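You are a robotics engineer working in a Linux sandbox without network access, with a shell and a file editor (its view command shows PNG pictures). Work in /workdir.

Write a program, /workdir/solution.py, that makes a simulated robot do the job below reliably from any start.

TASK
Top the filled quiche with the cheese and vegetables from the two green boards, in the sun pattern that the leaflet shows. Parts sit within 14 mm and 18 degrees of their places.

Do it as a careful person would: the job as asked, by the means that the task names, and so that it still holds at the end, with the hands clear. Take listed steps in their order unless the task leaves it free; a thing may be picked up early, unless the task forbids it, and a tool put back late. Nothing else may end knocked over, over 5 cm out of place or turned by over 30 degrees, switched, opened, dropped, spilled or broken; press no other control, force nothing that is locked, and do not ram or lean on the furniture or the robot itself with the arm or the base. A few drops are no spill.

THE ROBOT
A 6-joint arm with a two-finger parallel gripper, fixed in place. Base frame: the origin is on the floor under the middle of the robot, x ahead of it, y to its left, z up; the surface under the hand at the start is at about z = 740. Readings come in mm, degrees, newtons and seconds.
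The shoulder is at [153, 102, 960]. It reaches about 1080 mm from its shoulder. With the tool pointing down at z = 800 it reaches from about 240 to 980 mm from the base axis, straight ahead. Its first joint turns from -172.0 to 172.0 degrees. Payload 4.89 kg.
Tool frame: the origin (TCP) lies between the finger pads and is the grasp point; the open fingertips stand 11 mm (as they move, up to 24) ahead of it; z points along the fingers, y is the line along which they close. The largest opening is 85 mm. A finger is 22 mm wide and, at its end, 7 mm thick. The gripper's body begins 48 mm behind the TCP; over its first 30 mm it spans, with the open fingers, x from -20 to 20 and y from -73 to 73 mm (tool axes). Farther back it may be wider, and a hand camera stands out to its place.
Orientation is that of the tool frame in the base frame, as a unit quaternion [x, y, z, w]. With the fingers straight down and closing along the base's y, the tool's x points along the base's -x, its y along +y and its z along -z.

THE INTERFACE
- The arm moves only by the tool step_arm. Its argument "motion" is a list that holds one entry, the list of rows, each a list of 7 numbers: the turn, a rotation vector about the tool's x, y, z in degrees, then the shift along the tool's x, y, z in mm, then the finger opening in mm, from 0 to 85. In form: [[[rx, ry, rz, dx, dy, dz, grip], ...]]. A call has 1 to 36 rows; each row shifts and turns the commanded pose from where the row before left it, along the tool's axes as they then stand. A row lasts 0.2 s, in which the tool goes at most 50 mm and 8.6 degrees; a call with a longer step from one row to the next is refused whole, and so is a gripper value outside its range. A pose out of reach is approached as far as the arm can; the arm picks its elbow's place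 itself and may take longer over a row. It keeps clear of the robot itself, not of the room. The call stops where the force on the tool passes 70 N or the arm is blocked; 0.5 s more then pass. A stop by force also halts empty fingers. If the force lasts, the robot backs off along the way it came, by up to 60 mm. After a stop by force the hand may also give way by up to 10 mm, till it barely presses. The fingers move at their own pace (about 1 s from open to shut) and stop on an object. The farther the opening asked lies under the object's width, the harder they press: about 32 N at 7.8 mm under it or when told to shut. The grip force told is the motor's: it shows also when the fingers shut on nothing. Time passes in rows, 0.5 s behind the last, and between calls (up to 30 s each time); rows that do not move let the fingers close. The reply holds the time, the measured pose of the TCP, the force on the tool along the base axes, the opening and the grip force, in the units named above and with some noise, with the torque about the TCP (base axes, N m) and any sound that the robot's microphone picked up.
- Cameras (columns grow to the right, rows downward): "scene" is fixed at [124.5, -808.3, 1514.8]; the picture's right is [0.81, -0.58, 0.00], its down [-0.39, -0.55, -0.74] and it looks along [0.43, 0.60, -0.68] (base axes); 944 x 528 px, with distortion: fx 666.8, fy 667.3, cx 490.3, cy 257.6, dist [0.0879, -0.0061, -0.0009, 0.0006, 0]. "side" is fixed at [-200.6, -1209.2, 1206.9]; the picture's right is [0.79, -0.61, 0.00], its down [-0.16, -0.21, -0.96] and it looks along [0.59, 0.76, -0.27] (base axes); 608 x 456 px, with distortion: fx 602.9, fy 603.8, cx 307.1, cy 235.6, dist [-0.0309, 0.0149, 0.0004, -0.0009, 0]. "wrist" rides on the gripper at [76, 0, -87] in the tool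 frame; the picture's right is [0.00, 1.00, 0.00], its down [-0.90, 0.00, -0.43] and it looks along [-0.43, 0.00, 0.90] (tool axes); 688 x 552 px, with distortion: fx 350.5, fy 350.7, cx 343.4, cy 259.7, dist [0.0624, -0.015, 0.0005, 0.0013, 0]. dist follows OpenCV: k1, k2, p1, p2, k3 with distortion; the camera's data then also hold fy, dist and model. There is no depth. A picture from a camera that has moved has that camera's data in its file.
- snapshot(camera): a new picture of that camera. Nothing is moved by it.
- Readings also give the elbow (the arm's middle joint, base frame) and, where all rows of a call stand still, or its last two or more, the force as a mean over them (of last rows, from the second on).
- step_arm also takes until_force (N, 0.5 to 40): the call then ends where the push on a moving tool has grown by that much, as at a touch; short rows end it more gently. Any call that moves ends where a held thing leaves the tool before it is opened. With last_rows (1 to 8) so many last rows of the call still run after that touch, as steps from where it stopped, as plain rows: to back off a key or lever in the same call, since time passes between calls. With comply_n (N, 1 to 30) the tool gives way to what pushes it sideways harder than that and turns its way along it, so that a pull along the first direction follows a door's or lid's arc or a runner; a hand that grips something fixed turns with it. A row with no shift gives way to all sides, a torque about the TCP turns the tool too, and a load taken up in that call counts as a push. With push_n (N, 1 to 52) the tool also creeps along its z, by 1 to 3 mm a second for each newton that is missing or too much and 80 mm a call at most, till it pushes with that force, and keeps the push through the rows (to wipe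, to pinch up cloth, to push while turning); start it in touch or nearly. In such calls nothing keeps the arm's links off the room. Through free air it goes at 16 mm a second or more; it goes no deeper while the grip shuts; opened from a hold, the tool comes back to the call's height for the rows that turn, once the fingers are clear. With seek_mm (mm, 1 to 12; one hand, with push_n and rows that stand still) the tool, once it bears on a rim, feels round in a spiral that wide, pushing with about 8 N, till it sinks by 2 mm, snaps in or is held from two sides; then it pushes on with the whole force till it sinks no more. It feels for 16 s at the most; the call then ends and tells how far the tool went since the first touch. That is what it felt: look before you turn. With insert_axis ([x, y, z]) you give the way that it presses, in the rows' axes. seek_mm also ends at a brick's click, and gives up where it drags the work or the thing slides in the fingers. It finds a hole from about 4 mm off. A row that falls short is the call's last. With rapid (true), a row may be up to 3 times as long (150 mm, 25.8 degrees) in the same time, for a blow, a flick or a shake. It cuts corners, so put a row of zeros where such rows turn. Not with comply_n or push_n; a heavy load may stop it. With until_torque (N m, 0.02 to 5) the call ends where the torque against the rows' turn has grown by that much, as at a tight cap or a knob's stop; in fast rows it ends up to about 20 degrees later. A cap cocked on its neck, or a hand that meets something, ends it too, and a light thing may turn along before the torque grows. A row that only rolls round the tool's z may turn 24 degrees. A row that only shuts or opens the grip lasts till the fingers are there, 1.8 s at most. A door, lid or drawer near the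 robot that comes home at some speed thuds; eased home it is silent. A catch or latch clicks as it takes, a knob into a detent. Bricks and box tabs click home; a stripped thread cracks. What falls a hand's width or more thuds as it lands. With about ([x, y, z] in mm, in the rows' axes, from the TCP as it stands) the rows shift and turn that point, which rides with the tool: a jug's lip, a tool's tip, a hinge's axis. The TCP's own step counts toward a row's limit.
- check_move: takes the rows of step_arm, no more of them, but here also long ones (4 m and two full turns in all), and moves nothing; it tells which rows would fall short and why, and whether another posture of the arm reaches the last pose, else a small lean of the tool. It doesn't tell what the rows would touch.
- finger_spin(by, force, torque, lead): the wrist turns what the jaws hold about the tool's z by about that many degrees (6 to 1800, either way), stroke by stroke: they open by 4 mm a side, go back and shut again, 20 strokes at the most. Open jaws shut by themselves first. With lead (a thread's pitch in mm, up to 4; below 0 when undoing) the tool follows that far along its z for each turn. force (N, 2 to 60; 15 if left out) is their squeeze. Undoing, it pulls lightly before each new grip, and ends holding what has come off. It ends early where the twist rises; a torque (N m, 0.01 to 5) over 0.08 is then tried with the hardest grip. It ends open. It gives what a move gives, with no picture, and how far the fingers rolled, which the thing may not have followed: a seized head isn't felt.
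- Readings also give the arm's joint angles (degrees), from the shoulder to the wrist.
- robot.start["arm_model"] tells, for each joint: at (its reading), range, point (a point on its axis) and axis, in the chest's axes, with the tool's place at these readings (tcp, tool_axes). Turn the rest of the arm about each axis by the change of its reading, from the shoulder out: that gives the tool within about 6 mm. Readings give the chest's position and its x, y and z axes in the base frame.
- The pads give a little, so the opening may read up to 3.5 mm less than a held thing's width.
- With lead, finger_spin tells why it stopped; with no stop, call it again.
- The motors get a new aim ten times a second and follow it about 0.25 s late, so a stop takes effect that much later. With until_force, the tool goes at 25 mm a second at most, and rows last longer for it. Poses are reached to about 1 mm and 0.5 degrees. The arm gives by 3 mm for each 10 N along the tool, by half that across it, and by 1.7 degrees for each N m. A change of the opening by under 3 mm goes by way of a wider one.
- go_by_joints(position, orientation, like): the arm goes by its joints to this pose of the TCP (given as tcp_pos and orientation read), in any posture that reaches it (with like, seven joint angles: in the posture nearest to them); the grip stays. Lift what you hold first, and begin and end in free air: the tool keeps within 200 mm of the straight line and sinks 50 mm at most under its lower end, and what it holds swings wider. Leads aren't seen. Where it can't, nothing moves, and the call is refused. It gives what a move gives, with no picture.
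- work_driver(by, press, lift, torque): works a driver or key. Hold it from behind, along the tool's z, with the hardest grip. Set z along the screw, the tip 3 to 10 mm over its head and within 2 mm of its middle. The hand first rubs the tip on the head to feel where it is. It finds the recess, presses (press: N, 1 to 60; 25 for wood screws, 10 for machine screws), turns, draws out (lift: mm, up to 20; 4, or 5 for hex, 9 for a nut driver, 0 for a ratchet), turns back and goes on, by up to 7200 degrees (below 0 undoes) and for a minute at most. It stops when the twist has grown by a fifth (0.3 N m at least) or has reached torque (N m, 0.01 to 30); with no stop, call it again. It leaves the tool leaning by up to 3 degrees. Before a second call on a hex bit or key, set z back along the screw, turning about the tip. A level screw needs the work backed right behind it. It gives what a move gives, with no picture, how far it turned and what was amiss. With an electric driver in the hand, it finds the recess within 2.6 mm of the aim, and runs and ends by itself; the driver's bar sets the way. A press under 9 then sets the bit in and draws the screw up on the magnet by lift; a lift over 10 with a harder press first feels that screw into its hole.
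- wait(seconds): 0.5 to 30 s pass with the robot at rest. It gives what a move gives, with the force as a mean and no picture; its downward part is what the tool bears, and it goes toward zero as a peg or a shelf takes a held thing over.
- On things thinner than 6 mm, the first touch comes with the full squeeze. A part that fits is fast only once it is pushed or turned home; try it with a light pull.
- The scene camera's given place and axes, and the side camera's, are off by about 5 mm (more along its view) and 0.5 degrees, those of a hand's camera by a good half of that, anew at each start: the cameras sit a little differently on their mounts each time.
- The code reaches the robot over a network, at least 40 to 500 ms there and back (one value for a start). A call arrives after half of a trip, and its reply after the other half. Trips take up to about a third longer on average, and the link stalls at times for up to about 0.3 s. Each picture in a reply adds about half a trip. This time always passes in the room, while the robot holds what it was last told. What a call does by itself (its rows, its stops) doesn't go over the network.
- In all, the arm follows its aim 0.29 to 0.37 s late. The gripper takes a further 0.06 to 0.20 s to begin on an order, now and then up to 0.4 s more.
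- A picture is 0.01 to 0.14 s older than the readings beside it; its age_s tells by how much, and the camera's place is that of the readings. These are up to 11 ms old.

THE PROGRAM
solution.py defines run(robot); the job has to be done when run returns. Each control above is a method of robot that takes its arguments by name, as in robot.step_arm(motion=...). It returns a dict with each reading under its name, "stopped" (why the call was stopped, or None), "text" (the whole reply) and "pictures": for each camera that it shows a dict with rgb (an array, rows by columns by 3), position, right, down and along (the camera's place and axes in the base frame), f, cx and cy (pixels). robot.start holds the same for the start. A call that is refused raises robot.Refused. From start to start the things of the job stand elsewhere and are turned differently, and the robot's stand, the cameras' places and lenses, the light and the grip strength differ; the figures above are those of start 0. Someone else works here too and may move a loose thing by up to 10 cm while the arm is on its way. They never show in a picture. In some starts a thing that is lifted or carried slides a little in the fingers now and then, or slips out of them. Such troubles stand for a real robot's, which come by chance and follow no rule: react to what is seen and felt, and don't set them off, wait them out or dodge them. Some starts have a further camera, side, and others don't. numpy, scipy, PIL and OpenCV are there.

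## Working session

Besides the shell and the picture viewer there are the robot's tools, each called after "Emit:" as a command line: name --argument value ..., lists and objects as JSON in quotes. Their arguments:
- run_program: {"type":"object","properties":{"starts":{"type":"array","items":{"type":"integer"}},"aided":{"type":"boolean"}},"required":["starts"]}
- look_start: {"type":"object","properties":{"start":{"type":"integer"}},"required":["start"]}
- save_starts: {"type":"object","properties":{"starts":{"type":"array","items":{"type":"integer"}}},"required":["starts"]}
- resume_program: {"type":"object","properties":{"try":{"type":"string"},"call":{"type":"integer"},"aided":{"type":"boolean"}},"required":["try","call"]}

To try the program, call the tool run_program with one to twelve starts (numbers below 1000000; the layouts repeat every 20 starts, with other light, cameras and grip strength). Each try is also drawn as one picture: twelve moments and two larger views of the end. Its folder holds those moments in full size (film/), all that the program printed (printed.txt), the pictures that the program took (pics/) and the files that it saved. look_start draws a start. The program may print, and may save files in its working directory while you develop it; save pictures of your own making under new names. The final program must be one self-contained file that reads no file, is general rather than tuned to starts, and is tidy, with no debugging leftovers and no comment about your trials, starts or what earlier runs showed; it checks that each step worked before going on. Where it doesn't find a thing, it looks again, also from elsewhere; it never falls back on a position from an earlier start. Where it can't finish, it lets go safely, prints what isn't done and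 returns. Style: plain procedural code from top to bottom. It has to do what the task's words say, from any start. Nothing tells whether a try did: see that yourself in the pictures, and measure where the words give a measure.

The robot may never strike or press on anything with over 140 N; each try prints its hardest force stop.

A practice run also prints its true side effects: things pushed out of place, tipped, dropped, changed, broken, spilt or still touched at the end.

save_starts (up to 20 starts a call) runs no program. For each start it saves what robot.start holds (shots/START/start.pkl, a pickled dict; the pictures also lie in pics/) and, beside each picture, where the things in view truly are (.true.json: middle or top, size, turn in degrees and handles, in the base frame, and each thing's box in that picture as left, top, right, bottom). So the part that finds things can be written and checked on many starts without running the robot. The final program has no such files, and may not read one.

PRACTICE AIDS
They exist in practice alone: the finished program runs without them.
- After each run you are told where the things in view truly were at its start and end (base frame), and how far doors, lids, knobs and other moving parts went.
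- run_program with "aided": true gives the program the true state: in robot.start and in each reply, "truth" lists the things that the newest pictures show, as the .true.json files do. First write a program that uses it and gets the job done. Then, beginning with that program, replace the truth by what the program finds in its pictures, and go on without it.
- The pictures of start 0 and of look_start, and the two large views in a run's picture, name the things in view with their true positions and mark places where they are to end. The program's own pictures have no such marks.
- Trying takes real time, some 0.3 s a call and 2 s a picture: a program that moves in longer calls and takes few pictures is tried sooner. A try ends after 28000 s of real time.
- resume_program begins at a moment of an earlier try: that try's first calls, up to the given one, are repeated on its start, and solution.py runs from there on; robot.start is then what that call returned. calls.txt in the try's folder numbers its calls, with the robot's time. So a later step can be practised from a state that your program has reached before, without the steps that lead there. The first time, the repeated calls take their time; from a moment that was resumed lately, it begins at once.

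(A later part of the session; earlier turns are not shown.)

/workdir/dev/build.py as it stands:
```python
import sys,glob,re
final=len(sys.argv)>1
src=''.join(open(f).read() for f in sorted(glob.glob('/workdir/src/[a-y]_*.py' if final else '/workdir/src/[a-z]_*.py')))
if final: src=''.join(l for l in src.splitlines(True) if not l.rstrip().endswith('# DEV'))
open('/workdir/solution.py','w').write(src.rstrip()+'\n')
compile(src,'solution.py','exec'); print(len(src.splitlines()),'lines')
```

```bash
cd /workdir; python dev/build.py final; cat solution.py | sed -n 1,420p
```

```text
1198 lines
"""Tops the quiche in the sun pattern of the leaflet. Lengths are in mm, angles in degrees."""
from types import SimpleNamespace as Record

import cv2
import numpy as np
from scipy import ndimage
from scipy.spatial.transform import Rotation

# Length, width and thickness of the things.
SIZE = {
    'aubergine': (56, 56, 10), 'cheese': (42, 42, 10), 'courgette': (31, 31, 10),
    'pepper': (64, 13, 9), 'tomato': (52, 52, 9), 'olive': (16.6, 16.6, 8),
    'board': (300, 205, 9), 'dish': (250, 250, 29), 'leaflet': (297, 420, 1),
}
COUNT = {'aubergine': 1, 'cheese': 1, 'courgette': 1, 'pepper': 5, 'tomato': 5, 'olive': 5}
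# Things that are known by a pale face, and how far inside their outline that face ends.
FACE_INSET = {'aubergine': 1.4, 'cheese': 4.1, 'courgette': 1.0, 'dish': 4.0, 'leaflet': 0.0}
# Per kind, in the leaflet's order: distance from the middle, bearing of the first, height over the filling.
PATTERN = {'aubergine': (0, 0, 0), 'cheese': (0, 0, 10), 'courgette': (0, 0, 20),
           'pepper': (70.5, 36, 0), 'tomato': (76.5, 0, 0), 'olive': (77, 0, 9)}
LOOKOUT_Z = 1050.0
FACE_ONLY = ('aubergine', 'courgette', 'dish', 'leaflet')
TABLE_Z = 740.0
BOARD_Z = TABLE_Z + SIZE['board'][2]
FILLING_Z = TABLE_Z + 22.5
LEVELS = (TABLE_Z, BOARD_Z, FILLING_Z, FILLING_Z + 10, FILLING_Z + 20)    # what a part may lie flat on
LEVEL = (20, 20, 10, 0.05, 0.05, 30)    # the doubt about a thing that is known to lie level
CRUST_RADIUS = 113
LEAFLET_SLOPE = 56.5
X, Y, Z = np.eye(3)

# The arm: where its first two axes meet, how far it stretches from there, and the tool pointing down.
SHOULDER = np.array([60.0, 0.0, 960.0])
STRETCH = 812
DOWN = np.diag([-1.0, 1.0, -1.0])
# Balls (x, y, z, radius in the tool frame) that enclose the gripper's body, its camera and the flange.
BODY = np.array([(0, 0, -80, 40), (0, 50, -62, 27), (0, -50, -62, 27), (0, 0, -120, 45), (0, 0, -160, 45),
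                 (0, 0, -200, 48), (0, 0, -245, 52), (0, 0, -280, 48), (85, 0, -100, 26), (55, 0, -120, 25),
                 (-38, 0, -106, 28)], float)
SQUEEZE = 6     # how far under a part's width the fingers are told to shut
RELEASE = 6     # how far over it they open to let go
HOVER = 30      # how far over a grip the hand stops to look


# ---------------------------------------------------------------- geometry

def turn(vector):
    """Rotation matrix (or matrices) for a rotation vector in degrees."""
    return Rotation.from_rotvec(np.radians(vector)).as_matrix()


def turn_vector(matrix):
    return np.degrees(Rotation.from_matrix(matrix).as_rotvec())


def length(v):
    return np.linalg.norm(v, axis=-1)


def unit(v):
    return v / np.maximum(length(v), 1e-9)[..., None]


def ramp(value, low, high):
    return np.clip((value - low) / (high - low), 0, 1)


def heading(angle):
    return np.array([np.cos(np.radians(angle)), np.sin(np.radians(angle)), 0.0])


def bearing(v):
    return np.degrees(np.arctan2(v[..., 1], v[..., 0]))


def tilt(R):
    return np.degrees(np.arccos(np.clip(R[..., 2, 2], -1, 1)))


def grid(*axes):
    return np.stack(np.meshgrid(*axes, indexing='ij'), -1).reshape(-1, len(axes)).astype(float)


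def outline(kind):
    """Points round a thing's plan view, anticlockwise, with their outward normals."""
    long, wide, _ = SIZE[kind]
    if kind == 'pepper':    # bowed toward -y, both ends cut at the same slant
        s = np.linspace(-1, 1, 40)
        corners = np.r_[np.c_[31.2 * s - 1, 5.6 * abs(s) ** 2.5 - 6.7], np.c_[1 - 31.2 * s, 1.6 * s * s + 5.5]]
    elif long == wide:
        corners = np.array([heading(a)[:2] for a in range(360)]) * long / 2
    else:
        corners = np.array([(-1, -1), (1, -1), (1, 1), (-1, 1)]) * (long / 2, wide / 2)
    corners = np.r_[corners, corners[:1]]
    along = np.r_[0, np.cumsum(length(np.diff(corners, axis=0)))]
    fine = np.arange(0, along[-1], 0.1)
    points = np.c_[np.interp(fine, along, corners[:, 0]), np.interp(fine, along, corners[:, 1]), 0 * fine]
    points = ndimage.gaussian_filter1d(points, 70 if kind == 'board' else 6, axis=0, mode='wrap')
    normals = unit(np.cross(np.roll(points, -1, 0) - np.roll(points, 1, 0), Z))
    progress = np.cumsum(max(40 / len(fine), 0.008) + 3 * length(normals - np.roll(normals, 1, 0)))
    keep = np.searchsorted(progress, np.arange(progress[-1] - 0.5))
    return points[keep], normals[keep]


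def solid(kind):
    """Surface points and normals of a thing: its outline, drawn out to its thickness with round edges."""
    points, normals = outline(kind)
    bevel = {'olive': 3.5, 'pepper': 2.2, 'tomato': 1.8, 'leaflet': 0.5}.get(kind, 1.0)
    rise = np.radians(np.r_[np.arange(-90, 91, 7.5), 0, 0])[:, None, None]
    level = np.r_[np.sign(rise[:-2, 0, 0]), -0.7, 0.7][:, None, None]
    facing = np.cos(rise) * normals + np.sin(rise) * Z
    surface = points + bevel * (facing - normals) + level * (SIZE[kind][2] / 2 - bevel) * Z
    return Record(rim=points, rim_normals=normals, points=surface.reshape(-1, 3), normals=facing.reshape(-1, 3))


SHAPE = {kind: solid(kind) for kind in SIZE}


def thing(kind, p, R=np.eye(3), quality=0.0):
    """A thing at a pose. Its quality tells how well pictures bear that pose out; 0 means that none does."""
    return Record(kind=kind, p=np.array(p, float), R=R, quality=quality, shown=0.0, tries=0)


def surest(items):
    return max(items, key=lambda item: item.quality)


def without(items, item):
    return [other for other in items if other is not item]


def tip(opening):
    """How far the fingertips stand ahead of the TCP."""
    return np.interp(opening, (0, 20, 30, 40, 50, 60, 70, 85), (24, 24, 23.4, 22.2, 20.8, 18.7, 16.1, 10.8))


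# ---------------------------------------------------------------- pictures

def make_view(picture, tool_p, tool_R, opening, mount):
    """A wrist picture with its camera, its colour features and the mask of what the hand leaves free."""
    axes = np.array([picture['right'], picture['down'], picture['along']], float).T
    logs = np.log(cv2.GaussianBlur(picture['rgb'].astype(np.float32), (0, 0), 0.6) + 6)
    view = Record(p=tool_p + tool_R @ mount, R=Rotation.from_matrix(axes).as_matrix(),
                  focal=np.array([picture['f'], picture['fy']]), centre=np.array([picture['cx'], picture['cy']]),
                  lens=picture['dist'], maps={},
                  colour=np.dstack([logs[..., 0] - logs[..., 1], logs[..., 1] - logs[..., 2], logs.mean(-1)]))
    view.free = np.ones(logs.shape[:2], np.uint8)
    view.free[-36:] = 0
    for side in (-1, 1):
        pad = grid((-12, 12), (opening / 2 - 0.7, opening / 2 + 9), (tip(opening) + 0.7, tip(opening) - 38))
        back = grid((-12, 12), (opening / 2 + 16,), (tip(opening) - 8,))
        links = grid((-20, 20), (opening / 2 - 2, opening / 2 + 36), (tip(opening) - 38,))
        for piece in (np.r_[pad, back], np.r_[links, grid((-20, 20), (4, 75), (-50,))]):
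            blot(view.free, view, (piece * (1, side, 1)) @ tool_R.T + tool_p)
    return view


def blot(image, view, points):
    """Sets the image to 0 where it shows the hull of the points."""
    cv2.fillConvexPoly(image, cv2.convexHull(project(view, points).astype(np.int32)), 0)


def project(view, points):
    local = (points - view.p) @ view.R
    flat = local[..., :2] / np.maximum(local[..., 2:], 1)
    x, y = flat[..., 0], flat[..., 1]
    k1, k2, p1, p2, _ = view.lens
    r2 = np.minimum(x * x + y * y, 2.0)
    skew = np.stack([2 * p1 * x * y + p2 * (r2 + 2 * x * x), p1 * (r2 + 2 * y * y) + 2 * p2 * x * y], -1)
    return np.clip((flat * (1 + r2 * (k1 + r2 * k2))[..., None] + skew) * view.focal + view.centre, -3000, 3000)


def sample(view, image, points):
    """The image's values where the points (rows by columns by 3) appear; NaN outside the picture."""
    pixels = project(view, points).astype(np.float32)
    return cv2.remap(image, pixels, None, cv2.INTER_LINEAR, borderValue=np.nan)


def wood_colour(views):
    """The table's colour, against which all other colours are judged."""
    colours = np.concatenate([view.colour[::4, ::4][view.free[::4, ::4] > 0] for view in views])
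    red, yellow, light = colours.T
    return np.median(colours[(red > 0.12) & (red < 0.5) & (yellow > 0.15) & (yellow < 0.8) & (light > 4.2)], axis=0)


def likeness(job, view, kind):
    """How much each pixel looks like the kind, from 0 to 1; NaN where the hand is in the way."""
    if kind not in view.maps:
        red, yellow, light = np.moveaxis(view.colour - job.wood, -1, 0)
        if kind == 'tomato':
            score = ramp(red, 0.12, 0.45) * ramp(-yellow, -1.0, -0.6)
        elif kind == 'pepper':
            score = ramp(yellow, 0.15, 0.8) * ramp(-red, -0.5, -0.3)
        elif kind == 'olive':
            score = (ramp(-yellow - 0.17 * np.minimum(light + 0.6, 0), 0.15, 0.33) * ramp(yellow, -0.55, -0.45)
                     * ramp(red, -0.38, -0.26) * ramp(-red, -0.4, -0.15) * ramp(-light, -0.3, 0.0))
        elif kind == 'board':
            score = ramp(-red, 0.2, 0.36) * ramp(-red - yellow, 0.3, 0.45) * ramp(yellow, -0.42, -0.3)
        elif kind == 'table':
            score = ramp(red, -0.13, -0.07) * ramp(yellow, -0.22, -0.14)
        elif kind in ('cheese', 'leaflet'):
            score = ramp(-yellow, 0.05, 0.32) * ramp(light, -0.6, -0.2) * ramp(red, -0.38, -0.27)
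        else:
            score = (ramp(-red, 0.02, 0.1) * ramp(light, -0.7, 0.0) * ramp(red + yellow, -0.52, -0.4)
                     * ramp(-yellow, -0.6, -0.4))
        if kind in ('tomato', 'pepper'):    # a highlight next to the colour belongs to it, but the filling doesn't
            usual = cv2.medianBlur(np.uint8(40 * view.colour[..., 2]), 41) / np.float32(40)
            shine = ramp(view.colour[..., 2] - usual, 0.1, 0.3) * cv2.dilate(ramp(score, 0.3, 0.7), np.ones((11, 11)))
            blot(shine, view, job.dish.p + SHAPE['dish'].rim + SIZE['dish'][2] / 2 * Z)
            score = np.maximum(score, shine * ramp(-yellow, -0.6, -0.3))
        if kind in ('tomato', 'pepper', 'olive'):
            score = cv2.morphologyEx(score, cv2.MORPH_CLOSE, cv2.getStructuringElement(cv2.MORPH_ELLIPSE, (9, 9)))
        view.maps[kind] = np.where(view.free > 0, score, np.nan).astype(np.float32)
    return view.maps[kind]


# ---------------------------------------------------------------- fitting shapes to pictures

def contour(item, view):
    """Points on the thing that make its edge in this view, and the directions straight out of that edge."""
    shape = SHAPE[item.kind]
    eye = (view.p - item.p) @ item.R
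    grazing = (abs((unit(eye - shape.points) * shape.normals).sum(1)) < 0.066) & (item.kind not in FACE_ONLY)
    points, normals = shape.points[grazing], shape.normals[grazing]
    if item.kind in FACE_INSET:
        face = shape.rim - FACE_INSET[item.kind] * shape.rim_normals + np.sign(eye[2]) * SIZE[item.kind][2] / 2 * Z
        points = np.r_[points, face]
        normals = np.r_[normals, unit(np.cross(np.cross(Z, shape.rim_normals), eye - face)) * np.sign(eye[2])]
    return points @ item.R.T + item.p, normals @ item.R.T


def behind_dish(job, eye, points):
    """Which of the points, lying low beside the dish, its wall hides from the eye."""
    radius, _, height = np.array(SIZE['dish']) / (2, 2, 1)
    hidden = False
    for z, reach in ((TABLE_Z + height, radius + 1.5), (TABLE_Z + height / 2, radius - 2)):
        share = (z - points[..., 2:]) / (eye[..., 2:] - points[..., 2:])
        crossing = points + share * (eye - points) - job.dish.p
        hidden = hidden | (share[..., 0] > 0) & (length(crossing[..., :2]) < reach)
    return hidden & (length((points - job.dish.p)[..., :2]) > CRUST_RADIUS + 4)


def edge_offsets(view, image, points, normals, reach):
    """For each point: how far along its normal the image falls off, how sharply, and whether it is in view."""
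    steps = np.linspace(-reach - 1, reach + 1, 41)
    profile = sample(view, image, points[:, None] + steps[:, None] * normals[:, None])
    seen = np.isfinite(profile).all(1)
    pixel = length(points.mean(0) - view.p) / view.focal[0] / (steps[1] - steps[0])
    drop = -ndimage.gaussian_filter1d(np.nan_to_num(profile), max(0.7, pixel), axis=1, order=1, mode='nearest')
    drop *= 3.5 * max(0.7, pixel)
    best = np.clip((drop * (1 - 0.5 * (steps / steps[-1]) ** 2)).argmax(1), 1, len(steps) - 2)
    before, peak, after = (drop[np.arange(len(best)), best + k] for k in (-1, 0, 1))
    between = np.clip(0.5 * (after - before) / np.maximum(2 * peak - before - after, 1e-6), -1, 1)
    return steps[best] + between * (steps[1] - steps[0]), ramp(peak, 0.05, 0.4) * seen, seen


def fit(job, guess, views, reaches=(6, 4, 3, 2, 1.5, 1.5), doubt=(20, 20, 10, 30, 30, 30)):
    """Shifts and turns the guess till its edges meet those in the views.

    doubt tells how far off the guess may be, along and about x, y and z. The result's quality
    is the share of its visible edge that the pictures confirm, times the share of its face with its colour."""
    item = thing(guess.kind, guess.p, guess.R)
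    stiffness = np.diag(4 / np.square(doubt))
    for reach in reaches:
        rows, offsets, weights, faces, shown = [], [], [], [], []
        for view in views:
            image = likeness(job, view, item.kind)
            points, normals = contour(item, view)
            offset, strength, seen = edge_offsets(view, image, points, normals, reach)
            if item.kind in COUNT:
                seen &= ~behind_dish(job, view.p, points)
            shown.append(seen.mean())
            blur = max(length(item.p - view.p) / view.focal[0], reach / 3)
            rows.append(np.c_[normals, np.radians(np.cross(points - item.p, normals))][seen])
            offsets.append(offset[seen])
            weights.append((strength / (1 + (offset / (1.5 * blur)) ** 4))[seen])
            across = sample(view, image, points + np.multiply.outer((-2.5, 1, 2, 3), normals))
            faces.append(np.nan_to_num(across[0] - across[1:].min(0))[seen])
        rows, offsets, weights, faces = map(np.concatenate, (rows, offsets, weights, faces))
        if len(rows) < 15:
            return thing(guess.kind, guess.p, guess.R)
        gone = np.r_[item.p - guess.p, turn_vector(item.R @ guess.R.T)]
        step = np.linalg.solve(rows.T * weights @ rows + stiffness, rows.T @ (weights * offsets) - stiffness @ gone)
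        item.p, item.R = item.p + step[:3], turn(step[3:]) @ item.R
        item.quality = float(weights.mean() * ramp(faces.mean(), 0.05, 0.55))
        item.shown = float(max(shown))
    return item


def resting_ways(kind):
    """The turns in which a part that points along x may lie on a level ground."""
    if kind == 'pepper':
        return [turn(end * Z) @ turn(roll * X) for roll in (0, 180, 90, -90) for end in (0, 180)]
    return [np.eye(3)] + [turn(90 * heading(a)) for a in range(0, 180, 45) if kind == 'olive']


def end_misfit(job, strip, views):
    """How far the two ends of a pepper strip differ in shape from what each view shows."""
    misfits = []
    for view in views:
        points, normals = contour(strip, view)
        offset, _, seen = edge_offsets(view, likeness(job, view, strip.kind), points, normals, 3)
        seen &= ~behind_dish(job, view.p, points)
        along = (points - strip.p) @ strip.R[:, 0]
        for end in (along > 22, along < -22):
            if end.sum() > 7 and seen[end].all():
                shift = np.linalg.lstsq(normals[end], offset[end], rcond=0.05)[0]
                misfits.append(np.minimum(abs(offset[end] - normals[end] @ shift), 2).mean())
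    return np.mean(misfits or [1.0])


def best_fit(job, guess, views):
    """Fits the part in each way that it may rest or lean, and returns the way that the pictures bear out best."""
    kind, level = guess.kind, turn(bearing(guess.R[:, 0]) * Z)
    rests = resting_ways(kind)
    leans = rests if kind == 'pepper' else [turn(30 * heading(a)) for a in range(0, 360, 72)]
    rest = surest(fit(job, thing(kind, guess.p, level @ way), views, doubt=LEVEL) for way in rests)
    starts = [thing(kind, guess.p, level @ way) for way in leans] + [rest, guess]
    lean = surest(fit(job, start, views) for start in starts)
    underside = rest.p[2] + (SHAPE[kind].points @ rest.R[2]).min()
    borne = np.abs(underside - np.array(LEVELS)).min() < 2.5
    best = lean if lean.quality > rest.quality + (0.12 if borne else 0.0) else rest
    if kind not in ('pepper', 'tomato') and slot_of(job, rest) and length(best.p - rest.p) < 4:
        best = thing(kind, rest.p, rest.R, best.quality)    # in its slot it has nothing to lean on
    if kind == 'pepper':    # only the slant of its ends tells which face is up
        twin = fit(job, thing(kind, best.p, best.R @ turn(180 * Y)), views, (2, 2, 1.5), (3, 3, 1, 0.5, 0.5, 3))
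        twin.quality = best.quality
        best = min(best, twin, key=lambda strip: end_misfit(job, strip, views) - 0.02 * strip.R[2, 2])
    elif best.R[2, 2] < 0:
        best.R = best.R @ turn(180 * X)
    return best


def find_mount(picture, tool_p, tool_R, opening):
    """The camera's true place on the hand, from where the open fingers stand against a bright ground."""
    mount = (picture['position'] - tool_p) @ tool_R
    inner, end, spread = opening / 2, tip(opening), np.linspace(0, 1, 6)
    edges = ((grid((8.8,), inner + 1.5 + 3.5 * spread, (end,)), Y, Z),
             (grid(11 * spread - 5, (inner + 0.1,), (end,)), X, -Y),
             (grid((-11,), (inner + 0.4,), end - 5 - 15 * spread), Z, -Y))
    for reach in (9, 6, 3, 2, 2):
        view = make_view(picture, tool_p, tool_R, opening, mount)
        dark = 1 - ramp(np.exp(view.colour[..., 2]), 50, 170)
        rows, offsets = [], []
        for mirror in ((1, 1, 1), (1, -1, 1)):
            for points, along, outward in edges:
                normals = unit(np.cross(along, points * mirror - mount))
                normals *= np.sign(normals @ (outward * mirror))[:, None]
                found = edge_offsets(view, dark, (points * mirror) @ tool_R.T + tool_p, normals @ tool_R.T, reach)
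                rows.append(normals.mean(0))
                offsets.append(np.median(found[0]))
        mount = mount - np.linalg.lstsq(np.array(rows), offsets, rcond=None)[0]
    return mount, float(np.abs(offsets).max())


# ---------------------------------------------------------------- finding things

def gap(item, points, upward=1.0):
    """Distance from the thing to the points, below 0 inside it. Height over its face counts upward-fold."""
    x, y, z = np.moveaxis((points - item.p) @ item.R, -1, 0)
    long, wide, thick = np.array(SIZE[item.kind]) / 2
    if item.kind == 'leaflet':    # with its prop, a wedge that ends under its top edge
        slope = np.radians(LEAFLET_SLOPE)
        return np.maximum.reduce([z, abs(y) - wide, abs(x) - long, (x - long) * np.cos(slope) - z * np.sin(slope) - 25])
    if item.kind == 'pepper':
        s = np.minimum(abs(x) / long, 1)
        side = np.maximum.reduce([abs(x) - long, y - 5.5 - 1.4 * s * s, 5.6 * s ** 2.5 - 6.7 - y])
    elif long == wide:
        side = np.hypot(x, y) - long
    else:
        side = np.maximum(abs(x) - long, abs(y) - wide)
    distance = corner(side, upward * (abs(z) - thick))
    if item.kind == 'dish':
        hollow = corner(side + long - CRUST_RADIUS, upward * (FILLING_Z - item.p[2] - z))
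        distance = np.maximum(distance, -hollow)
    return distance


def corner(a, b):
    """Distance from the overlap of two regions that meet at a right angle, given the distances from each."""
    return np.hypot(np.maximum(a, 0), np.maximum(b, 0)) + np.minimum(np.maximum(a, b), 0)


def floor_plan(centre, half, step):
    """A level grid of points round the centre, rows along x and columns along y."""
    xs, ys = (np.arange(-(h // step), h // step + 1) * step for h in half)
    return grid(xs, ys, (0,)).reshape(len(xs), len(ys), 3) + centre


def sightings(job, view, kind, plan):
    """Places on the plan where the view shows a patch of the kind's colour and outline, the likeliest first."""
    step, shape, inset = plan[1, 0, 0] - plan[0, 0, 0], SHAPE[kind], FACE_INSET.get(kind, -1.5)
    patch = sample(view, likeness(job, view, kind), plan)
    inner, outer = np.nan_to_num(patch), cv2.erode(np.nan_to_num(patch, nan=0.5), np.ones((3, 3)))
    span = int(SIZE[kind][1] / step) | 1
    cells = np.argwhere(cv2.blur(inner, (span, span)) > 0.25)
    yaws = np.arange(0, 360, 12) if kind == 'pepper' else np.zeros(1)
    scores = np.zeros((len(yaws), len(cells)))
    for score, yaw in zip(scores, yaws):
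        for image, offset, sign in ((inner, -max(inset, 0) - 1.7 * step, 1), (outer, step - inset, -1)):
            ring = np.round((shape.rim + offset * shape.rim_normals)[::2] @ turn(-yaw * Z) / step).astype(int)
            for i, j, _ in ring:
                score += sign / len(ring) * image.take((cells + (i, j)) @ (image.shape[1], 1), mode='clip')
    best = np.zeros(patch.shape)
    best[tuple(cells.T)] = scores.max(0)
    peaks = ((best > 0.3) & (best == ndimage.maximum_filter(best, span)))[tuple(cells.T)]
    found = [thing(kind, plan[i, j], turn(yaws[score.argmax()] * Z), score.max())
             for (i, j), score in zip(cells[peaks], scores.T[peaks])]
    return sorted(found, key=lambda item: -item.quality)


def in_sight(job, eyes, point):
    """Whether neither the leaflet nor the dish stands between the eyes and the point."""
    lines = point + 4 * Z + np.multiply.outer(np.linspace(0, 1, 50) ** 2, eyes - point)
    return (gap(job.leaflet, lines).min(0) > 3) & (gap(job.dish, lines).min(0) > 0)


def shows(job, view, item):
    """Whether the view has a clear sight of the thing's middle."""
    pixel = sample(view, likeness(job, view, item.kind), item.p[None, None])
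```

```bash
cd /workdir; cat solution.py | sed -n 420,830p
```

```text
    pixel = sample(view, likeness(job, view, item.kind), item.p[None, None])
    return np.isfinite(pixel).all() and in_sight(job, view.p, item.p)


def over_dish(job, points):
    return length((points - job.dish.p)[..., :2]) < SIZE['dish'][0] / 2


def on_table(job, point):
    """Whether the point is over the table, and not in the dark seam along the walls."""
    local = ((point - job.table.p) @ job.table.R)[:2]
    return (local > -job.table.half - 4).all() and (local < job.table.half - 15).all()


def same_part(a, b):
    return a.kind == b.kind and (gap(a, b.p) < 3 or length(a.p - b.p) < 12)


def spot(job, views, kind, centre, half):
    """The parts of one kind that the views show in an area, the surest first."""
    plan = floor_plan(centre * (1, 1, 0), half, 1.5)
    plan[..., 2] = BOARD_Z + 18 * ramp(-length((plan - job.dish.p)[..., :2]), -150, -115)
    seeds = []
    for view in views:
        seeds += [seed for seed in sightings(job, view, kind, plan)
                  if on_table(job, seed.p) and shows(job, view, seed)][:COUNT[kind] + 3]
    found = []
    for seed in sorted(seeds, key=lambda item: -item.quality):
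        if any(same_part(item, seed) and item.quality > 0.7 for item in found):
            continue
        near = sorted((view for view in views if shows(job, view, seed)), key=lambda view: length(view.p - seed.p))[:3]
        starts = [thing(kind, seed.p, seed.R @ way) for way in resting_ways(kind)[:2 if kind == 'pepper' else None]]
        item = surest(fit(job, start, near, (6, 4, 3, 2), (20, 20, 1.5, 10, 10, 20)) for start in starts)
        if item.quality > 0.35 and on_table(job, item.p) and TABLE_Z - 5 < item.p[2] < FILLING_Z + 45:
            found.append(item)
    parts = []
    for item in sorted(found, key=lambda item: -item.quality):
        if not any(same_part(part, item) for part in parts):
            parts.append(item)
    return parts


def spot_dish(job, views):
    plan = floor_plan(np.array([700, 0, FILLING_Z + 7]), (400, 700), 4.0)
    seeds = [seed for view in views for seed in sightings(job, view, 'dish', plan)[:2]]
    fits = [refit(job, thing('dish', (*seed.p[:2], TABLE_Z + SIZE['dish'][2] / 2)), views) for seed in seeds]
    return max((item for item in fits if item.quality > 0.4), key=lambda item: item.quality, default=None)


def refit(job, item, views):
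    """Fits a thing that can only slide and turn on the table."""
    return fit(job, item, views, (12, 8, 5, 4, 4), (5, 5, 0.02, 0.02, 0.02, 2))


def mosaic(job, views, kind, plan):
    """The mean likeness of the plan's points over the views that show them."""
    patches = np.array([sample(view, likeness(job, view, kind), plan) for view in views])
    return np.nansum(patches, axis=0) / np.maximum(np.isfinite(patches).sum(0), 1)


def regions(mask, plan):
    """The points of each connected region of the mask, the largest region first."""
    labels, count = ndimage.label(ndimage.binary_opening(mask, iterations=2))
    return [plan[labels == k] for k in np.argsort(-np.bincount(labels.ravel())[1:])[:3] + 1]


def rectangle(points):
    """Middle, axes (x away from the robot) and half sides of the tightest rectangle round the points."""
    middle, _, angle = cv2.minAreaRect(points[:, :2].astype(np.float32))
    R = turn(((angle + 45) % 90 - 45) * Z)
    return Record(p=np.r_[middle, TABLE_Z], R=R, half=np.ptp(points @ R, axis=0)[:2] / 2)


def spot_boards(job, views):
    plan = floor_plan(np.r_[job.dish.p[:2], BOARD_Z], (500, 700), 2.0)
    boxes = [rectangle(points) for points in regions(mosaic(job, views, 'board', plan) > 0.5, plan)]
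    guesses = [thing('board', box.p + SIZE['board'][2] / 2 * Z, box.R @ turn(90 * box.half.argmax() * Z))
               for box in boxes if np.abs(2 * np.sort(box.half)[::-1] - SIZE['board'][:2]).max() < 25]
    return [refit(job, guess, views) for guess in guesses]


def spot_table(job, views):
    plan = floor_plan(np.r_[job.dish.p[:2], TABLE_Z], (700, 900), 2.0)
    wood = [points for points in regions(mosaic(job, views, 'table', plan) > 0.5, plan)
            if length(points - job.dish.p).min() < 300]
    return rectangle(np.concatenate(wood)) if wood else None


def spot_leaflet(job, views):
    """The leaflet, from its lower edge: the near border of the big white patch behind the dish."""
    plan = floor_plan(np.r_[job.dish.p[:2] + (280, 0), TABLE_Z], (150, 400), 2.0)
    rise = SIZE['leaflet'][0] / 2 * np.array([np.cos(np.radians(LEAFLET_SLOPE)), 0, np.sin(np.radians(LEAFLET_SLOPE))])
    white = ndimage.binary_closing(mosaic(job, views, 'leaflet', plan) > 0.5, iterations=3)
    for points in [points for points in regions(white, plan) if len(points) > 1000][:1]:
        yaw = min(range(-35, 36), key=lambda a: np.ptp(np.sort(points @ heading(a))[10:1000]))
        R = turn(yaw * Z)
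        local = points @ R
        foot = np.sort(local[:, 0])[40]
        ends = local[local[:, 0] < foot + 12, 1]
        guess = thing('leaflet', R @ (np.array([foot, (ends.min() + ends.max()) / 2, TABLE_Z]) + rise),
                      R @ turn(-LEAFLET_SLOPE * Y))
        if abs(np.ptp(ends) - SIZE['leaflet'][1]) < 50:
            return refit(job, guess, views)
    return None


# ---------------------------------------------------------------- room for the hand

def leaning(yaw, lean, toward):
    """Tool axes turned by yaw, with the fingers swung by lean from straight down toward a bearing."""
    return turn(lean * heading(toward - 90)) @ turn(yaw * Z) @ DOWN


def posture(p, R):
    """The arm for tool poses: its first and last joint, the wrist's two housings, and whether it gets there."""
    wrist = p - 242 * R[..., 2]
    radius = length((wrist - SHOULDER)[..., :2])
    first = np.radians(bearing(wrist - SHOULDER)) - np.arcsin(134 / np.maximum(radius, 135))
    across = np.stack([-np.sin(first), np.cos(first), 0 * first], -1)
    ahead = unit(np.cross(R[..., 2], across))
    housings = np.stack([wrist - 110 * ahead, wrist - 100 * ahead - 134 * across], -2)
    last = np.degrees(np.arctan2((ahead * R[..., 1]).sum(-1), -(ahead * R[..., 0]).sum(-1)))
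    spare = np.minimum.reduce([STRETCH - length(housings[..., 1, :] - SHOULDER), radius - 310, 174 - abs(last)])
    return Record(first=np.degrees(first), last=last, housings=housings, spare=spare)


def finger_points(opening):
    """Points on both fingers and their links in the tool frame, for one opening or for an array of them."""
    pad = np.r_[grid((-11, -5.5, 0, 5.5, 11), (0, 7.5), (0,)), grid((-11, 0, 11), (0, 7.5), (-7, -15, -25, -37))]
    links = [(x, 9.5 + 0.55 * (back - 7), -back) for x in (-8, 8) for back in (8, 16, 26, 38)]
    points = np.r_[pad, links, grid((-19, 19), (0, 30), (-48,))]
    points = points + np.stack([0 * opening, opening / 2, tip(opening)], -1)[..., None, :]
    return np.concatenate([points, points * (1, -1, 1)], -2)


def room_gap(job, points, parts, upward=1.0):
    """Distance from the points to the table, the walls behind and left of it, and all that stands on it."""
    walls = (job.table.half - ((points - job.table.p) @ job.table.R)[..., :2]).min(-1)
    distance = np.minimum(upward * (points[..., 2] - TABLE_Z), walls)
    for item in [job.dish, job.leaflet] + job.boards + parts:
        near = length(points - item.p) < length(np.array(SIZE[item.kind])) / 2 + 100
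        distance[near] = np.minimum(distance[near], gap(item, points[near], upward))
    return distance


def placed(p, R, points):
    """Points given in the tool frame, for each of the tool poses."""
    return points @ np.swapaxes(R, -1, -2) + p[..., None, :]


def body_gap(job, p, R):
    body = room_gap(job, placed(p, R, BODY[:, :3]), []) - BODY[:, 3]
    return np.minimum(body.min(-1), room_gap(job, posture(p, R).housings, []).min(-1) - 62)


def way_out(R):
    """The direction nearest to straight up in which the fingers slide off a part."""
    return unit(Z - R[..., 2:, 1] * R[..., 1])


def posture_cost(p, R):
    """Low for an upright hand well within reach, endless for a pose that the arm can't take."""
    arm, lean = posture(p, R), tilt(-R)
    slope = np.degrees(np.arcsin(np.minimum(abs(R[..., 2, 1]), 1)))
    fine = (arm.spare > 2) & (posture(p + HOVER * way_out(R), R).spare > 2) & (lean < 62) & (slope < 40)
    return np.where(fine, (lean / 22) ** 2 + (slope / 15) ** 2 + abs(arm.last) / 400, np.inf)


def crowding_cost(job, p, R, width, opening, parts):
    """Low where the fingers have room, both shut and on their way in or out, endless where they have none."""
    wide = placed(p, R, finger_points(opening))
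    points = np.concatenate([placed(p, R, finger_points(width - 2)), wide, wide + 10 * way_out(R)[:, None]], 1)
    fingers, body = room_gap(job, points, parts, 2.5).min(1), body_gap(job, p, R)
    cost = 0.6 * np.maximum(3.5 - fingers, 0) ** 2 + 0.15 * np.maximum(20 - body, 0)
    return np.where((fingers > -1.5) & (body > 5), cost, np.inf)


# ---------------------------------------------------------------- choosing a grip and a place

def pinches(kind):
    """Ways to pinch a part: middle, direction, width, the face that a pad meets, cost, and cost of a bare face."""
    long, _, thick = SIZE[kind]
    if kind != 'pepper':
        face = grid((-3, 0, 3), np.linspace(-0.45, 0.45, 9) * thick)
        return [(np.zeros(3), heading(a), long, face, 0, 10) for a in range(0, 180, 15)]
    side = grid((-7, 0, 7), np.linspace(-4, 4, 9))
    ways = [(np.array([x, 0.004 * x * x - 0.5, 0]), heading(90 + 0.4 * x), 12.5 - 0.003 * x * x, side, abs(x) / 6, 10)
            for x in (0, -8, 8, -16, 16, -23, 23)]
    for angle, touch, cost in ((8, (-3, -1, 1), 1), (0, (0, 2, 4), 2), (-8, (0, 4, 8), 4), (13, (-5, -3, -2), 4)):
        ways.append((3 * Y, heading(angle), long - 1, grid(touch, np.linspace(-3.5, 3.5, 8)), cost, 24))    # end to end
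    return ways + [(np.zeros(3), Z, thick, grid(np.linspace(-5, 5, 9), (-7, 0, 7)), 2, 10)]


def grips(kind):
    """Tool poses in the part's frame that pinch it, with a cost for how little of it the pads cover."""
    found = []
    offsets = grid((-8, -4, 0, 4, 8), (0.2, 1.2, 2.2, 3.2, 4.2, 5.5, 7))    # of the pinch from the pad's tip
    for middle, line, width, face, cost, bare in pinches(kind):
        approach = -Z if line[2] == 0 else -X
        faces = np.array([np.c_[side * face[:, 0], 0 * face[:, 0], face[:, 1]] for side in (1, -1)])
        for closing in (line, -line):
            for pitch in range(-180, 180, 10):
                R = np.c_[np.cross(closing, approach), closing, approach] @ turn(pitch * Y)
                on_pads = faces @ turn(pitch * Y)
                across = offsets[:, :1, None] + on_pads[..., 0]
                inward = offsets[:, 1:, None] - on_pads[..., 2]
                cover = (ramp(11 - abs(across), -0.5, 0.5) * ramp(inward, -0.5, 0.5)).mean(2).min(1)
                enough = cover > 3.5 / bare
                for (aside, depth), share in zip(offsets[enough], cover[enough]):
                    found.append((middle - R @ (aside, 0, tip(width - 2) - depth), R, width,
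                                  cost + bare * (1 - share) + abs(aside) / 10))
    p, R, width, cost = map(np.array, zip(*found))
    return Record(p=p, R=R, width=width, cost=cost)


GRIPS = {kind: grips(kind) for kind in COUNT}


def goal_set(kind, places):
    """All the poses in which a part may be let go, from (place, way it lies, turns about z, heights, cost)."""
    goals = []
    for point, way, yaws, drops, cost in places:
        for R in [way] + ([way @ turn(180 * X)] if kind != 'pepper' else []):
            rest = -(SHAPE[kind].points @ R[2]).min()
            goals += [(point + (rest + drop) * Z, turn(yaw * Z) @ R, cost + 1.5 * drop ** 0.5, drop)
                      for yaw in yaws for drop in drops]
    p, R, cost, drop = map(np.array, zip(*goals))
    return Record(p=p, R=R, cost=cost.astype(float), drop=drop)


def plan_place(job, goals, hold_p, hold_R, width, parts):
    """The best goal for a part that is held with the tool at this pose in the part's frame."""
    p, R = goals.p + goals.R @ hold_p, goals.R @ hold_R
    cost = goals.cost + posture_cost(p, R)
    cost += 30 * (width > 60) * over_dish(job, goals.p)    # held end to end, a strip would bring a finger to the crust
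    best = None
    for batch in np.array_split(np.argsort(cost), 1 + len(cost) // 60):
        if cost[batch[0]] >= (best.cost if best else np.inf):
            break
        widths = np.full(len(batch), width)
        total = cost[batch] + 2 * crowding_cost(job, p[batch], R[batch], widths, widths + RELEASE, parts)
        k = batch[total.argmin()]
        if total.min() < (best.cost if best else np.inf):
            best = Record(p=p[k], R=R[k], part_p=goals.p[k] - goals.drop[k] * Z, part_R=goals.R[k],
                          drop=goals.drop[k], cost=total.min())
    return best


def plan_transfer(job, part, goals, parts):
    """The best pair of a grip on the part and a goal for it, among the other parts; None if there is none."""
    options = GRIPS[part.kind]
    p, R = part.p + options.p @ part.R.T, part.R @ options.R
    # The least that the goal will cost, which depends on how far the hand has to lean there.
    ups, which = np.unique(goals.R[:, 2].round(2), axis=0, return_inverse=True)
    leans = np.degrees(np.arccos(np.clip(-options.R[..., 2] @ ups.T, -1, 1)))
    cheapest = [goals.cost[which.ravel() == k].min() for k in range(len(ups))]
    later = np.where(leans < 62, (leans / 22) ** 2 + cheapest, np.inf).min(1)
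    rough = options.cost + posture_cost(p, R) + later
    order = np.argsort(rough)[:np.isfinite(rough).sum()]
    tips = placed(p[order], R[order], finger_points(options.width[order] - 2)[:, [0, 9, 46, 55]])
    order = order[room_gap(job, tips, []).min(1) > 0] if len(order) else order
    picks = []
    for start in range(0, len(order), 200):
        batch = order[start:start + 200]
        if len(picks) > 60 and rough[batch[0]] > sorted(picks)[60][0]:
            break
        for margin, extra in ((18, 0), (12, 0.8), (7, 2.5)):
            width = options.width[batch]
            total = rough[batch] + extra + crowding_cost(job, p[batch], R[batch], width, width + margin, parts)
            picks += [(cost, k, margin) for cost, k in zip(total, batch) if np.isfinite(cost)]
    best, tried = None, set()
    for cost, k, margin in sorted(picks):
        if best and (cost >= best.cost or len(tried) > 25) or len(tried) > 200:
            break
        if k not in tried:
            tried.add(k)
            place = plan_place(job, goals, options.p[k], options.R[k], options.width[k], parts)
            if place and (not best or cost - later[k] + place.cost < best.cost):
                best = Record(p=p[k], R=R[k], width=options.width[k], opening=options.width[k] + margin,
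                              place=place, cost=cost - later[k] + place.cost)
    return best


def plan_path(job, p, R):
    """Tool poses from here to the given one: the lowest arc that keeps the hand and its load clear."""
    ends = []
    for end_p, end_R in ((job.p, job.R), (p, R)):
        lean = unit(np.cross(-Z, end_R[:, 2])) * tilt(-end_R)
        arm = posture(end_p, end_R)
        yaw = bearing((turn(-lean) @ end_R @ DOWN)[:, 0])
        ends.append(np.r_[end_p, lean, yaw + 360 * np.round((arm.first - arm.last - yaw) / 360)])
    change = ends[1] - ends[0]
    count = int(max(length(change[:3]) / 12, (length(change[3:6]) + abs(change[6])) / 4)) + 12
    t = np.linspace(0, 1, count)
    straight = ends[0] + t[:, None] * change
    turns = turn(straight[:, 3:6]) @ turn(straight[:, 6:] * Z) @ DOWN
    arc = np.minimum(1, 6 * np.minimum(t, 1 - t))[:, None]
    hand = np.r_[finger_points(np.float64(job.opening)), finger_points(np.float64(job.grip))]
    if job.load:
        hand = np.r_[hand, placed(job.load.p, job.load.R, SHAPE[job.load.kind].points[::17])]
    best, most = None, -np.inf
    for rise, pull in sorted(grid((0, 15, 30, 50, 80, 120, 180, 260), (0, 50, 120, 200)), key=sum):
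        points = straight[:, :3] + arc * rise * Z - pull * np.sin(np.pi * t)[:, None] * X
        free = np.minimum(room_gap(job, placed(points, turns, hand), job.parts).min(1), body_gap(job, points, turns))
        wanted = np.minimum(10, np.minimum(free[0] + 40 * t, free[-1] + 40 * (1 - t)) - 1)
        reach = posture(points, turns).spare
        score = min((free - wanted).min(), reach.min() + 3 - min(reach[0], 0))
        if score > most:
            best, most = list(zip(points, turns)), score
        if score >= 0:
            break
    return best if most > -5 else None


def viewpoints(job, part, count):
    """Tool poses with open fingers from which the camera sees the part closely and from different sides."""
    point = part.p
    toward = bearing(point - SHOULDER)
    spots = np.array([(40, 80, 85), (40, -80, 85), (0, 0, 70), (70, 0, 80), (10, 70, 115), (10, -70, 115), (0, 0, 130)])
    turns = np.array([leaning(toward + yaw, lean, toward)
                      for yaw in (0, -45, 45, -90, 90) for lean in (0, 10, 20, 30, 40)])
    R = np.repeat(turns, len(spots), axis=0)
    p = point - (R @ np.tile(spots, (len(turns), 1))[..., None])[..., 0]
    eyes = p + R @ job.mount
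    room = np.minimum(body_gap(job, p, R), room_gap(job, placed(p, R, finger_points(np.float64(85))), job.parts).min(1))
    rays = unit(eyes - point)
    slant = np.degrees(np.arccos(rays[:, 2]))
    hidden = behind_dish(job, eyes[:, None], placed(point, part.R, SHAPE[part.kind].rim) - 3 * Z).mean(1)
    cost = (posture_cost(p, R) + length(eyes - point) / 25 + np.maximum(slant - 38, 0) / 3 + 15 * hidden
            + abs(posture(p, R).last) / 100 + np.where((room > 18) & in_sight(job, eyes, point), 0, np.inf))
    chosen = []
    for _ in range(count):
        apart = np.degrees(np.arccos(np.clip(rays @ rays[chosen].T, -1, 1))).min(1, initial=90)
        total = cost + np.maximum(45 - apart, 0) / 4
        if np.isfinite(total.min()):
            chosen.append(int(total.argmin()))
            cost[chosen[-1]] = np.inf
    return [(p[k], R[k]) for k in sorted(chosen, key=lambda k: length(p[k] - job.p))]


# ---------------------------------------------------------------- moving

class Trouble(Exception):
    """A step did not work; the robot looks again and starts that part over."""


def note_readings(job, reply):
    job.p = np.array(reply['tcp_pos'], float)
    job.R = Rotation.from_quat(reply['orientation']).as_matrix()
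    job.opening = float(np.clip(reply['opening'], 0, 85))


def follow(job, poses, pace=40, **options):
    """Takes the tool through the poses, at most pace mm a row. Returns why it stopped short, or None."""
    rows, p0, R0 = [], job.p, job.R
    for (p, R), after in zip(poses, poses[1:] + [None]):
        if after and length(after[0] - p0) < pace and length(turn_vector(R0.T @ after[1])) < 8:
            continue
        twist = turn_vector(R0.T @ R)
        count = int(max(length(p - p0) / pace, length(twist) / 8.2)) + 1
        for i in range(count):
            shift = (R0 @ turn(twist * i / count)).T @ (p - p0) / count
            rows.append([*map(float, twist / count), *map(float, shift), float(job.grip)])
        p0, R0 = p, R
    for start in range(0, len(rows), 36):
        reply = job.robot.step_arm(motion=[rows[start:start + 36]], **options)
        note_readings(job, reply)
        if reply['stopped']:
            return reply['stopped']
    return None


def set_grip(job, opening):
    job.grip = min(85.0, max(0.0, float(opening)))
    note_readings(job, job.robot.step_arm(motion=[[[0, 0, 0, 0, 0, 0, job.grip]] * 2]))


def travel(job, p, R):
    """Goes to the pose through free air."""
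    path = plan_path(job, p, R)
    if not path:
        raise Trouble('no free way for the hand')
    stopped = follow(job, path)
    if stopped or length(job.p - p) > 15:
        raise Trouble(f'the move ended early ({stopped})')


def lower(job, p, R, beyond=0.0):
    """Comes down on the pose from above, slowly at the end, and stops at a touch. Returns the height left."""
    up = way_out(R)
    follow(job, [(p + max((job.p - p) @ up, 8) * up, R)])
    if not follow(job, [(p + 7 * up, R)], pace=5, until_force=4):
        follow(job, [(p - beyond * up, R)], pace=1.5, until_force=3)
    if (job.p - p) @ up > 2.5:    # a real touch stops it again
        follow(job, [(p, R)], pace=1.5, until_force=3)
    return (job.p - p) @ up


def back_off(job, height):
    follow(job, [(job.p + height * way_out(job.R), job.R)], pace=10)


def look(job):
    picture = job.robot.snapshot(camera='wrist')['pictures']['wrist']
    return make_view(picture, job.p, job.R, job.opening, job.mount)


# ---------------------------------------------------------------- looking round

def fly(job, p, R):
    """Goes to a pose high over the table, by way of that height."""
```

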